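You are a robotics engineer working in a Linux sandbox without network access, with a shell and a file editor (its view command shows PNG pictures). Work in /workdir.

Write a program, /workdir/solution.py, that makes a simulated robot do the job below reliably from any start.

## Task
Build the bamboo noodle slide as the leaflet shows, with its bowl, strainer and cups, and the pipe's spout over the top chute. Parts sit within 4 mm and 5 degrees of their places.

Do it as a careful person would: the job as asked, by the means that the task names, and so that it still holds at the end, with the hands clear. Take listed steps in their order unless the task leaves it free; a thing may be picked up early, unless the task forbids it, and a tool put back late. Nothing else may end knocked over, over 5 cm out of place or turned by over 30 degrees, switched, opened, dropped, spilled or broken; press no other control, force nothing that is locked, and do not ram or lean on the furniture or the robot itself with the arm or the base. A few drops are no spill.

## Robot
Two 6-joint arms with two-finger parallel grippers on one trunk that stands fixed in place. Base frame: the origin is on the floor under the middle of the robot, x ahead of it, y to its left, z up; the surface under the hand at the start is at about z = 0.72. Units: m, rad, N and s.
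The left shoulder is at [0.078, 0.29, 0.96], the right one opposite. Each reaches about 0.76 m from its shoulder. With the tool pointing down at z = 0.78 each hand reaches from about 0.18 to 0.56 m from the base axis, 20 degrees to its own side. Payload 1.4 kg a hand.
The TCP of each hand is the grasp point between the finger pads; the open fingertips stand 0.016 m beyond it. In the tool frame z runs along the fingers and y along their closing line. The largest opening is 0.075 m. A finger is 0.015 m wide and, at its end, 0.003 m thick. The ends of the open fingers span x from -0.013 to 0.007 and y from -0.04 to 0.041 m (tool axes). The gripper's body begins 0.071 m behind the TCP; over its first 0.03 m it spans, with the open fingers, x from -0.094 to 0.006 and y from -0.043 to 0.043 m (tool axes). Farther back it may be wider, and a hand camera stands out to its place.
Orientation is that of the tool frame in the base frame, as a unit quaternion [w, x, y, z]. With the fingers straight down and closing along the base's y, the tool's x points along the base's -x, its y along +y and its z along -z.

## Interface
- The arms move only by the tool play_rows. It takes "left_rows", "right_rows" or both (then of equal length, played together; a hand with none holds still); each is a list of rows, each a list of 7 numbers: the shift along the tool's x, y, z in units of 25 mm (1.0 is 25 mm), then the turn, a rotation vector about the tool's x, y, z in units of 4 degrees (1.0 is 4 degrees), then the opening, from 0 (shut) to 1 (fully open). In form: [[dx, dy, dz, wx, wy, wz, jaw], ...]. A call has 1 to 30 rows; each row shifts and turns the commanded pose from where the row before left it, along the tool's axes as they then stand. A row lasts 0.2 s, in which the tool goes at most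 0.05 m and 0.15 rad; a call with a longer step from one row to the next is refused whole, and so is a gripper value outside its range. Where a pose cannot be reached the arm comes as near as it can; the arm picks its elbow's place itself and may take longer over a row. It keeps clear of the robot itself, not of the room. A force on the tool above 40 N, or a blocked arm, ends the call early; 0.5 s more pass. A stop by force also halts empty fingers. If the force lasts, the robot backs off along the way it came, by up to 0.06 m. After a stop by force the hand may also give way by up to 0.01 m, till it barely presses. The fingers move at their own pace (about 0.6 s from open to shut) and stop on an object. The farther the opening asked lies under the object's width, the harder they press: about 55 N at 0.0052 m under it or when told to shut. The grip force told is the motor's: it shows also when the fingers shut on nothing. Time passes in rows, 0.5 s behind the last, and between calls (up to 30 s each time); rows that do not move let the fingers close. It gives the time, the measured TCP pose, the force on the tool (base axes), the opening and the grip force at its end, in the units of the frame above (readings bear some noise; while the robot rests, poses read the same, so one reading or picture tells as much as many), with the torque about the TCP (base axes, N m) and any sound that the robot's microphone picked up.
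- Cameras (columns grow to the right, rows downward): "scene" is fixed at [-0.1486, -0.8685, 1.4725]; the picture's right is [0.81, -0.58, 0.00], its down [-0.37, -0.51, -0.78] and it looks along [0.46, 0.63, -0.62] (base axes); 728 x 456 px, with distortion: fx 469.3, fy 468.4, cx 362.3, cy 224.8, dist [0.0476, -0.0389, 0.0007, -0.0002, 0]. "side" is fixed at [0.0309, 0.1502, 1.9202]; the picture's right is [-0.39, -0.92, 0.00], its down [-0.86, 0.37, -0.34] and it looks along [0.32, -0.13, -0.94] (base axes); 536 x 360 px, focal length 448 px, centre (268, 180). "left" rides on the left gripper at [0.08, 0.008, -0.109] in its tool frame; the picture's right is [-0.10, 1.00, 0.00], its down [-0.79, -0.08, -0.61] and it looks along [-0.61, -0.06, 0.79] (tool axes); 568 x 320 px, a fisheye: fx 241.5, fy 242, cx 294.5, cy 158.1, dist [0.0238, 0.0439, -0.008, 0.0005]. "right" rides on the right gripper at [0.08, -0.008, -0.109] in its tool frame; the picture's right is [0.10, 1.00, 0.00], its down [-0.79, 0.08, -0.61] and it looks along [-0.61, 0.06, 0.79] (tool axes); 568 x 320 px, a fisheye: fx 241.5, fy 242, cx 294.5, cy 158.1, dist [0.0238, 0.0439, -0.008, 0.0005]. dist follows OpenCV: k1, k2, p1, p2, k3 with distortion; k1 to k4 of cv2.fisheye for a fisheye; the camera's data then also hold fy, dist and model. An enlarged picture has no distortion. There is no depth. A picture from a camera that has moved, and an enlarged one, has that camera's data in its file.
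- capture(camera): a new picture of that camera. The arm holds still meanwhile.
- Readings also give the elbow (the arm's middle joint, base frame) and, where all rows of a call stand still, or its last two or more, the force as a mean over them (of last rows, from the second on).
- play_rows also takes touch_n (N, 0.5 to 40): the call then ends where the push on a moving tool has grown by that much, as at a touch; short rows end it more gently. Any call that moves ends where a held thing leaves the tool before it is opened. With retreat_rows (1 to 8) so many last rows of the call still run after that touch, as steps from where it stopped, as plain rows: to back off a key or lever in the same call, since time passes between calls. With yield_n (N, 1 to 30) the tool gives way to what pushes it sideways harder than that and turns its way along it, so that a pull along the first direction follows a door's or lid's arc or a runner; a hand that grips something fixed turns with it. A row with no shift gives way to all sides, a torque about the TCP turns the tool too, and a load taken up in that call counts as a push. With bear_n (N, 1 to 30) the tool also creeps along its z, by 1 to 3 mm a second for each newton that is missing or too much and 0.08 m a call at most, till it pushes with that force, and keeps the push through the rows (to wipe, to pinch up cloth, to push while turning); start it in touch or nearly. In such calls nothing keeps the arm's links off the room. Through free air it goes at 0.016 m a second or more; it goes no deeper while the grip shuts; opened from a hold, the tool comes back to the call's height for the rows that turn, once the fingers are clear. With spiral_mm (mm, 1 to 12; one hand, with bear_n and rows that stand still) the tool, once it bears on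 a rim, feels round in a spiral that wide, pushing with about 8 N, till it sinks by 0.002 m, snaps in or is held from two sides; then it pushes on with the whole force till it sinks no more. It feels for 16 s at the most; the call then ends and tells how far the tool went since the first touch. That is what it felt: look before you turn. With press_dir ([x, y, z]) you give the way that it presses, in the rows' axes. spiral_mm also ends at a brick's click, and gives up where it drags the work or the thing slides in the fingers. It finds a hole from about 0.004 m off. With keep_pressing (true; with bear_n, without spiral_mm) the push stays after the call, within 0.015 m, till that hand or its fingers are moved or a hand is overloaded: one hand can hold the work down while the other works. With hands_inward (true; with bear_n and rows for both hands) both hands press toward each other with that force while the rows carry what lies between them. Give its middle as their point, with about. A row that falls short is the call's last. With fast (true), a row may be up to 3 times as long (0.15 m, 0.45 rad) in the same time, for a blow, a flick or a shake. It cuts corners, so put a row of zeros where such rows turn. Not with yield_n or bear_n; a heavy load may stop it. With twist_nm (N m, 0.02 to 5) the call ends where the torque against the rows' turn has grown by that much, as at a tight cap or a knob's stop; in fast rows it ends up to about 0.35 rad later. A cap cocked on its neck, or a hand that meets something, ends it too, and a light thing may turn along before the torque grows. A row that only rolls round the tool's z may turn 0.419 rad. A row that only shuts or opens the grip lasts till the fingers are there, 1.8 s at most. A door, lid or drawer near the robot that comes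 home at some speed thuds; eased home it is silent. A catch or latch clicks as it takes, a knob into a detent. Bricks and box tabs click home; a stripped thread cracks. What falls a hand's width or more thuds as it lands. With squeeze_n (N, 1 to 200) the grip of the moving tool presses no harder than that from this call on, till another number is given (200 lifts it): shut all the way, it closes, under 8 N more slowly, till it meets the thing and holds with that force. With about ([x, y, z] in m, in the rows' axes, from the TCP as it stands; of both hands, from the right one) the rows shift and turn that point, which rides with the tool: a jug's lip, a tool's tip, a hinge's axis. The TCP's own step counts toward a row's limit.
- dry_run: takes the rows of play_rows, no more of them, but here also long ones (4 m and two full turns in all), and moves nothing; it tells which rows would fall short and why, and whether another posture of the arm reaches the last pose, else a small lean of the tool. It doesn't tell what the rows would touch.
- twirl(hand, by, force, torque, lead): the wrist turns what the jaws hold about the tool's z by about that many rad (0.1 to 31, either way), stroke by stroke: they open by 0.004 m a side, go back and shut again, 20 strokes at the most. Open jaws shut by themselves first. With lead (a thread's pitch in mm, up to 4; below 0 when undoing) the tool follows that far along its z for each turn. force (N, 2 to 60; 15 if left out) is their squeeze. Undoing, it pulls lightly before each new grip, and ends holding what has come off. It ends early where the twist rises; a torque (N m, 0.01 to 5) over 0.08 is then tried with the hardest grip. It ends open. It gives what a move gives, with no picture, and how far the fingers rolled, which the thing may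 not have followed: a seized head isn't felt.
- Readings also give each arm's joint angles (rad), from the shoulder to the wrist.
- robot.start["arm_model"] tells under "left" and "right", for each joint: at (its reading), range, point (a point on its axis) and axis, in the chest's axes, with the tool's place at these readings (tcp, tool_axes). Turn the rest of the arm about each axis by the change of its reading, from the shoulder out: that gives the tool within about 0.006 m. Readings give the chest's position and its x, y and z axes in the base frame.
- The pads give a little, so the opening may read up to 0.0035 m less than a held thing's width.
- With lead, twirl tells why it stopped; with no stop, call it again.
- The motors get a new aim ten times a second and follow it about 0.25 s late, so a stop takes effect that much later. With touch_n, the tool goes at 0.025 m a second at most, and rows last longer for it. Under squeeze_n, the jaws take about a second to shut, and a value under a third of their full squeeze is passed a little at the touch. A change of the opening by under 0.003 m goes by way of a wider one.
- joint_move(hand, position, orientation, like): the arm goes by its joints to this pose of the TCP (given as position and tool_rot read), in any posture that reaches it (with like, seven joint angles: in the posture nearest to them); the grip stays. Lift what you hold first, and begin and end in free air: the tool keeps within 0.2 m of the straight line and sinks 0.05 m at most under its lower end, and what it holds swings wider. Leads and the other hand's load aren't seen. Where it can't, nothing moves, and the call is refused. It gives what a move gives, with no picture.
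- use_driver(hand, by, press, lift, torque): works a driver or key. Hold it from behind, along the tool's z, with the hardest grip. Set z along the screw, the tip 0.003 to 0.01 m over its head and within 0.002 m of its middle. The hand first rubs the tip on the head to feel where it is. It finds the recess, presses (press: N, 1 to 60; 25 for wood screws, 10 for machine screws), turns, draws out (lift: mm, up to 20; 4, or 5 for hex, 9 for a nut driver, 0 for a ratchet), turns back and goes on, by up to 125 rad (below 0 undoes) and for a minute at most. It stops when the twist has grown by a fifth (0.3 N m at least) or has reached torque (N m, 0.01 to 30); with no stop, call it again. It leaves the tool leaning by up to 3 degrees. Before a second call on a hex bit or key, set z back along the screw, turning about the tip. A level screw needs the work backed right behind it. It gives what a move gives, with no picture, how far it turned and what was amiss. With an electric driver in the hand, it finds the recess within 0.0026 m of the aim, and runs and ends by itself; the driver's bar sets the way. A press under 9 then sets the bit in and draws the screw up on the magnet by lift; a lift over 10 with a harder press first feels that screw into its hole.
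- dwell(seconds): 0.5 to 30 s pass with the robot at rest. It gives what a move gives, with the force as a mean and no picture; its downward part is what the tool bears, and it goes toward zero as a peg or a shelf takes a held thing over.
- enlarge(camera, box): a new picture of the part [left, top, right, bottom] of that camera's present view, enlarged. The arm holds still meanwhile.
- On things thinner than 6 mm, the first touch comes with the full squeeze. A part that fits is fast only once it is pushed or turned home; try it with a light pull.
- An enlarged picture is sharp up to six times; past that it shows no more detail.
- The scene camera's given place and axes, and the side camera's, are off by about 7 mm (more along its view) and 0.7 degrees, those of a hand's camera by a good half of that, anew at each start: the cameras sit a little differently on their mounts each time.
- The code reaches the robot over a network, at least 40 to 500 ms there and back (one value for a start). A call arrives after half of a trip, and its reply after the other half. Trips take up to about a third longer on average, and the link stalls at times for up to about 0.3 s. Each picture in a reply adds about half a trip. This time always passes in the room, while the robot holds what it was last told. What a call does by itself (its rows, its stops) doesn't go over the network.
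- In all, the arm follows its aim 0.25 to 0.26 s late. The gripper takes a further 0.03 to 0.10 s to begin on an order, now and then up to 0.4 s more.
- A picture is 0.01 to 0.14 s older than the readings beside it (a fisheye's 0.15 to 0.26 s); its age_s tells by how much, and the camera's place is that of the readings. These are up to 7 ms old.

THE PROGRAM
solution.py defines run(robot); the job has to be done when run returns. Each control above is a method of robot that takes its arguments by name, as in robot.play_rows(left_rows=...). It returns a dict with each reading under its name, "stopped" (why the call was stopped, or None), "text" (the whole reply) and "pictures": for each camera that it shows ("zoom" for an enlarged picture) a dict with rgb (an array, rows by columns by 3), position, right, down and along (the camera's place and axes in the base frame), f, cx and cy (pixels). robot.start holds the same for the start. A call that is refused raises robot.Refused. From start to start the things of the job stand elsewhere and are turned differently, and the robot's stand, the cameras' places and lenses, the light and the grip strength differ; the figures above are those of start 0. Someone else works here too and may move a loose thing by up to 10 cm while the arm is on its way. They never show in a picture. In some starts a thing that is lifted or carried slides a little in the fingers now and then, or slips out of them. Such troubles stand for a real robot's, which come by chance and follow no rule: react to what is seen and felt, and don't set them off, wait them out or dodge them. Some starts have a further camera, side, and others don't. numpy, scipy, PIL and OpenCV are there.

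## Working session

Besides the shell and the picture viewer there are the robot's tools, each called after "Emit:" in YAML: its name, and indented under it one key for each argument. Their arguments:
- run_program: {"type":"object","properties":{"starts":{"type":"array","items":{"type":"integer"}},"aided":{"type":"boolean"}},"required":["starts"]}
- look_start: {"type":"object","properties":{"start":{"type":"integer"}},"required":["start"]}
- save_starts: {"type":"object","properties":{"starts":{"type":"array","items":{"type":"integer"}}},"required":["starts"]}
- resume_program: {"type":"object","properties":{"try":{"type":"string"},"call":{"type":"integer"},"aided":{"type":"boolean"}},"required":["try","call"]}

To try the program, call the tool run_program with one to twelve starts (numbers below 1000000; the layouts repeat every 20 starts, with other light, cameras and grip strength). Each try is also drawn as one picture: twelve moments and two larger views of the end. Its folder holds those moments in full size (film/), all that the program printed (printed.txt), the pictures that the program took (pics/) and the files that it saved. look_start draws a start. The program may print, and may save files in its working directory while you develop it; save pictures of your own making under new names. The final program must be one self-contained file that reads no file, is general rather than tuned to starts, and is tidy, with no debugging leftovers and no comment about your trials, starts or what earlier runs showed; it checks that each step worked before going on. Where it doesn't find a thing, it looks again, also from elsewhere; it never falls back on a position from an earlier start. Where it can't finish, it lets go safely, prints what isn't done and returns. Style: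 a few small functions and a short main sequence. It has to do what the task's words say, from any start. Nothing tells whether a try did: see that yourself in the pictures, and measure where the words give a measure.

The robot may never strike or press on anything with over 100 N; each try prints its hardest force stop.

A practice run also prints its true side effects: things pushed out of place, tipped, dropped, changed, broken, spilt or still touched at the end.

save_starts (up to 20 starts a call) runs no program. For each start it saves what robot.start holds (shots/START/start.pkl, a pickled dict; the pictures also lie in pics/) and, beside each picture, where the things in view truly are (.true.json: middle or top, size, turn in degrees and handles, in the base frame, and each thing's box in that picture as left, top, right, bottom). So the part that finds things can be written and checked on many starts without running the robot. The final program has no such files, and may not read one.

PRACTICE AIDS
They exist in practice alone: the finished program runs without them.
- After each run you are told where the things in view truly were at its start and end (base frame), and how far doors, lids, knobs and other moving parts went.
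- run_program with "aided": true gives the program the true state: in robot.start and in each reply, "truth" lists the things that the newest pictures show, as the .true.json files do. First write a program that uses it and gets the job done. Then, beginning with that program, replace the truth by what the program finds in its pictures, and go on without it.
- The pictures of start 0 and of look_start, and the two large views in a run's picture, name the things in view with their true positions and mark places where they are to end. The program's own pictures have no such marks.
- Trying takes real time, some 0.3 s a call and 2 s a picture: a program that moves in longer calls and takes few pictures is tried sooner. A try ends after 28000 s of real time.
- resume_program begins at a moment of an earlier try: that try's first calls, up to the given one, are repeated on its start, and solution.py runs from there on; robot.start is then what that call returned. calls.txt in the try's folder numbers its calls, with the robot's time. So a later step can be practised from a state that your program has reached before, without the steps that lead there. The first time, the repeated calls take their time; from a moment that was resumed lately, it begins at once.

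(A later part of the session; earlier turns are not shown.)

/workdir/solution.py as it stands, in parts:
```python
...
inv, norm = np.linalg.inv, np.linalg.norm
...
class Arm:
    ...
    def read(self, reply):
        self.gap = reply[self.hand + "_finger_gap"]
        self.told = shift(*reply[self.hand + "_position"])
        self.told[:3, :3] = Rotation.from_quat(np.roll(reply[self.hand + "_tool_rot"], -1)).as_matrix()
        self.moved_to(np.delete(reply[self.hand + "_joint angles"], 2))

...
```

View /workdir/runs/023_start701/film.png

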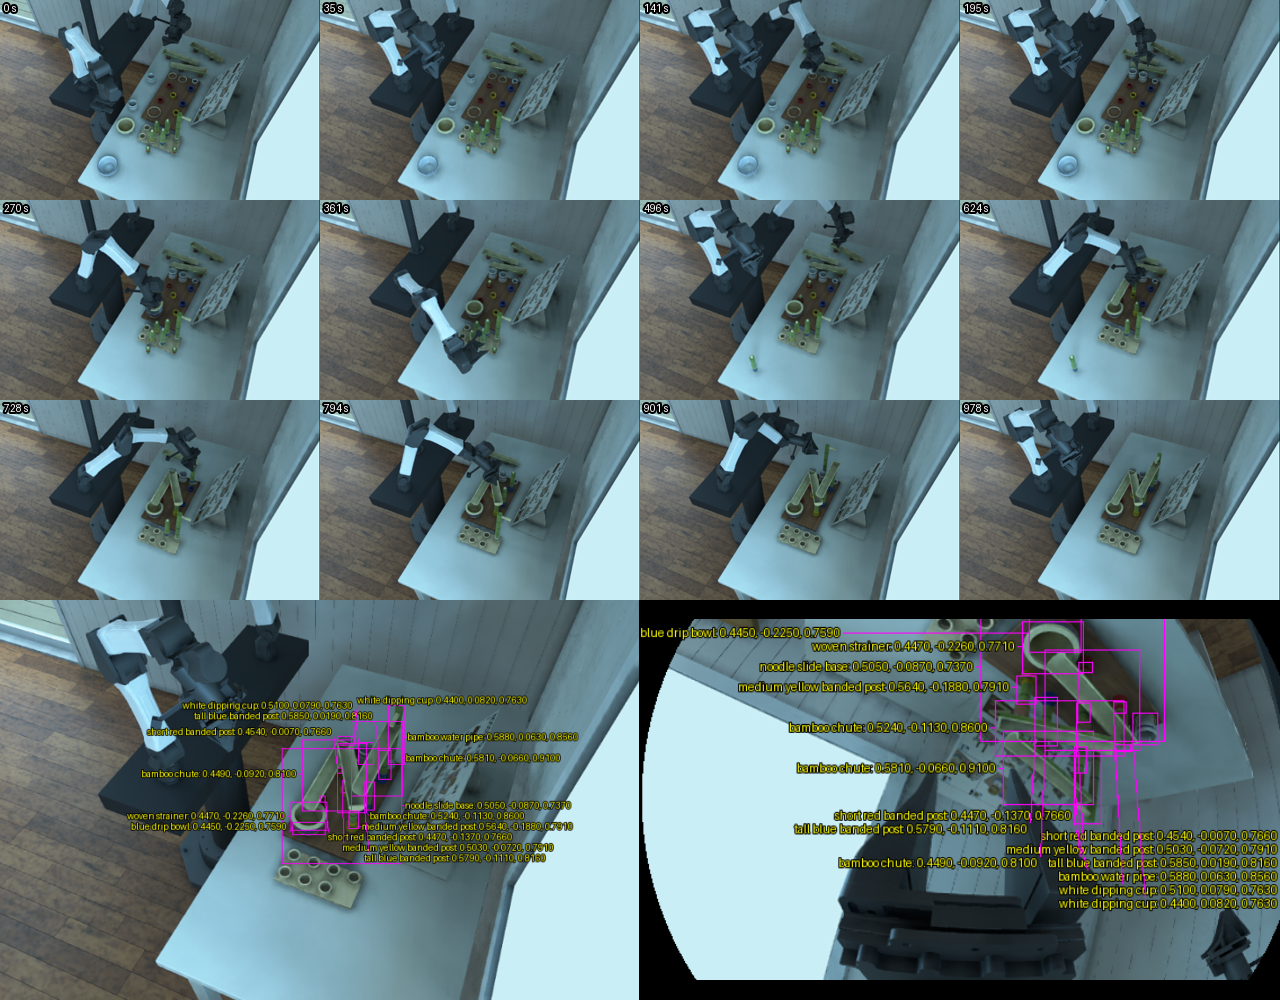

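View /workdir/runs/023_start734/film.png

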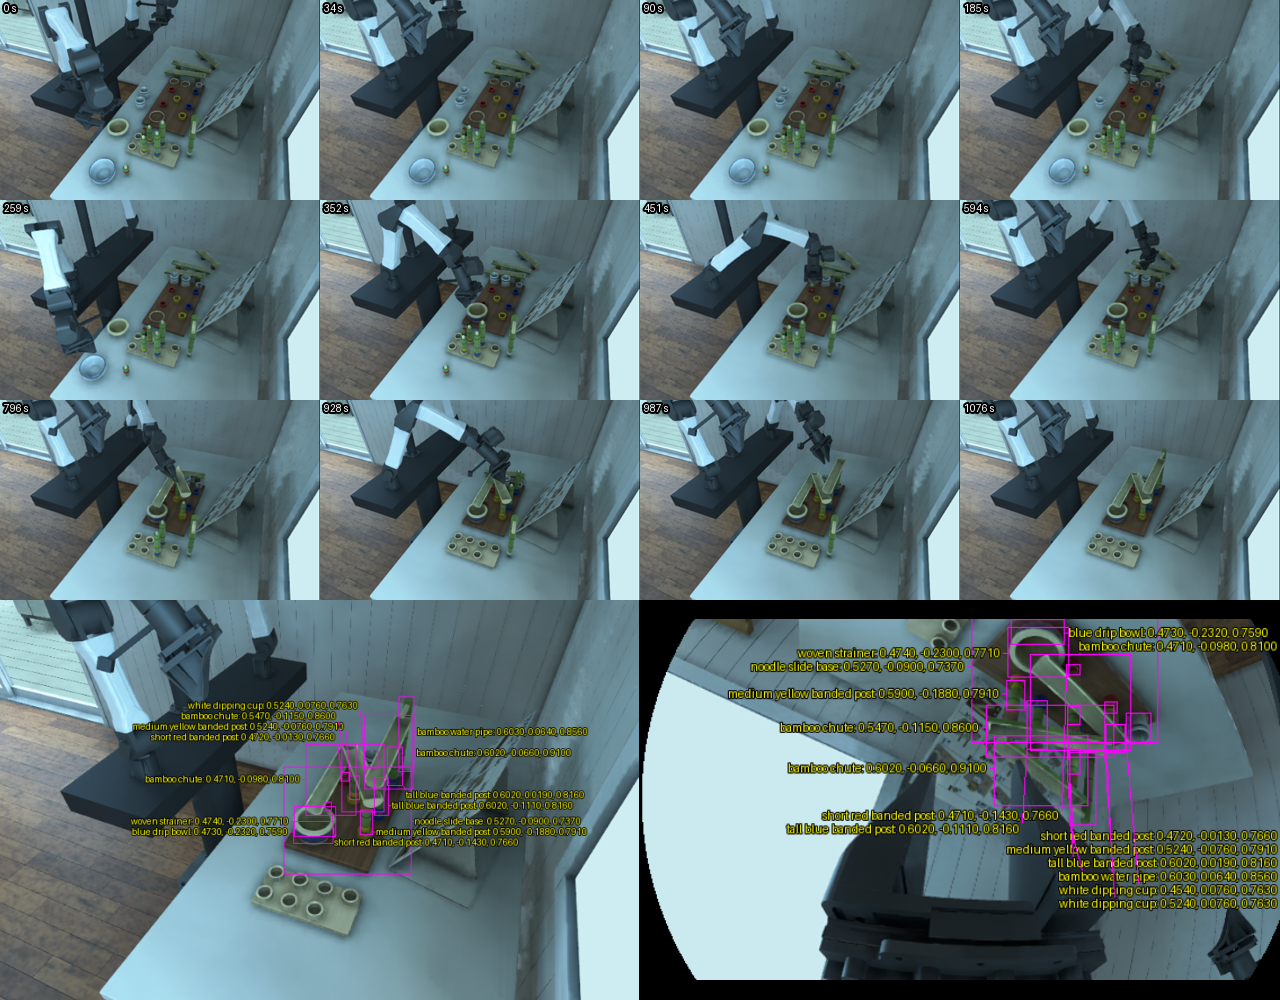

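```bash
cd /workdir; cat > dev/check_fit.py <<'EOF'
import numpy as np, itertools, io, contextlib
worst={}
for f in ('dev/check22.py','dev/check23.py'):
    g={}
    with contextlib.redirect_stdout(io.StringIO()): exec(open(f).read(),g)
    S=g['S']
    for k,(base,r,y,b,ch,pipe,bowl,st,cups) in g['D'].items():
        t=np.radians(base[2]); R=np.array([[np.cos(t),np.sin(t)],[-np.sin(t),np.cos(t)]])
        loc0=lambda p: R@(np.array(p[:2])-base[:2])*1000
        P=np.array([loc0(p) for p in r+y+b]); G=np.array(sum(S.values(),[]))
        G=G[np.linalg.norm(P[:,None]-G,axis=2).argmin(1)]
        a,c=P-P.mean(0),G-G.mean(0); th=np.arctan2((a[:,0]*c[:,1]-a[:,1]*c[:,0]).sum(),(a*c).sum())
        Q=np.array([[np.cos(th),-np.sin(th)],[np.sin(th),np.cos(th)]])
        loc=lambda p: Q@(loc0(p)-P.mean(0))+G.mean(0)
        pair=lambda ps,gs: min(max(np.linalg.norm(loc(p)-g_) for p,g_ in zip(q,gs)) for q in itertools.permutations(ps))
        e=dict(posts=max(pair(r,S['red']),pair(y,S['yellow']),pair(b,S['blue'])),chutes=max(np.linalg.norm(loc(c_)-g['chute'](n)[0]) for c_,n in zip(ch,S)),
          pipe=np.linalg.norm(loc(pipe)-(-153.4,75.7)),bowl=np.linalg.norm(loc(bowl)-(142.4,-51)),strainer=np.linalg.norm(loc(st)-(142.4,-51)),cups=pair(cups,[(-165,-72.1),(-165,-2.1)]))
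        print(k,f'yaw fix {np.degrees(th):+.2f}',' '.join(f'{n} {v:.1f}' for n,v in e.items()))
        for n,v in e.items(): worst[n]=max(worst.get(n,0),v)
print({n:round(v,1) for n,v in worst.items()})
EOF
python dev/check_fit.py; rm -rf __pycache__; cmp solution.py /tmp/final_022.py && echo unchanged
```

```text
600 yaw fix -0.17 posts 0.4 chutes 1.0 pipe 0.6 bowl 0.3 strainer 1.3 cups 0.6
602 yaw fix -0.15 posts 0.9 chutes 1.1 pipe 0.4 bowl 1.4 strainer 0.2 cups 1.2
603 yaw fix +0.22 posts 0.7 chutes 0.5 pipe 0.4 bowl 1.6 strainer 1.2 cups 1.1
606 yaw fix -0.33 posts 0.8 chutes 1.1 pipe 0.9 bowl 1.6 strainer 0.6 cups 1.4
611 yaw fix -0.51 posts 0.6 chutes 0.7 pipe 0.6 bowl 1.1 strainer 1.1 cups 0.8
613 yaw fix -0.07 posts 0.8 chutes 1.0 pipe 0.4 bowl 1.2 strainer 0.5 cups 1.2
617 yaw fix +0.28 posts 0.7 chutes 1.0 pipe 0.5 bowl 1.3 strainer 1.2 cups 1.1
619 yaw fix +0.02 posts 0.6 chutes 0.6 pipe 0.8 bowl 0.5 strainer 0.5 cups 1.1
604 yaw fix -0.11 posts 0.5 chutes 0.9 pipe 0.8 bowl 0.7 strainer 0.7 cups 1.1
608 yaw fix +0.15 posts 0.7 chutes 1.0 pipe 0.4 bowl 1.5 strainer 0.8 cups 0.9
614 yaw fix +0.30 posts 0.6 chutes 1.0 pipe 0.9 bowl 0.2 strainer 0.2 cups 1.4
615 yaw fix -0.22 posts 0.9 chutes 0.9 pipe 1.2 bowl 1.1 strainer 0.6 cups 0.9
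701 yaw fix -0.01 posts 0.8 chutes 0.8 pipe 0.4 bowl 1.0 strainer 1.4 cups 0.7
705 yaw fix -0.35 posts 1.0 chutes 0.8 pipe 0.5 bowl 1.4 strainer 0.3 cups 1.1
707 yaw fix +0.41 posts 0.8 chutes 0.7 pipe 0.7 bowl 1.7 strainer 1.8 cups 0.8
709 yaw fix +0.43 posts 0.5 chutes 1.0 pipe 1.0 bowl 1.3 strainer 2.0 cups 1.6
710 yaw fix -0.12 posts 0.5 chutes 1.2 pipe 0.7 bowl 1.2 strainer 1.2 cups 1.2
712 yaw fix +0.49 posts 0.7 chutes 0.8 pipe 0.8 bowl 2.3 strainer 0.9 cups 1.1
716 yaw fix +0.18 posts 0.4 chutes 0.4 pipe 1.0 bowl 0.9 strainer 0.9 cups 1.2
718 yaw fix -0.31 posts 0.6 chutes 0.6 pipe 0.7 bowl 1.0 strainer 1.0 cups 1.6
721 yaw fix +0.06 posts 0.5 chutes 0.3 pipe 0.9 bowl 0.7 strainer 1.5 cups 2.1
725 yaw fix -0.22 posts 0.5 chutes 0.8 pipe 1.0 bowl 1.0 strainer 1.3 cups 1.3
727 yaw fix +0.45 posts 0.9 chutes 1.0 pipe 0.5 bowl 1.4 strainer 0.6 cups 1.4
734 yaw fix +0.36 posts 0.8 chutes 0.6 pipe 1.0 bowl 0.8 strainer 1.7 cups 0.9
{'posts': np.float64(1.0), 'chutes': np.float64(1.2), 'pipe': np.float64(1.2), 'bowl': np.float64(2.3), 'strainer': np.float64(2.0), 'cups': np.float64(2.1)}
unchanged
```

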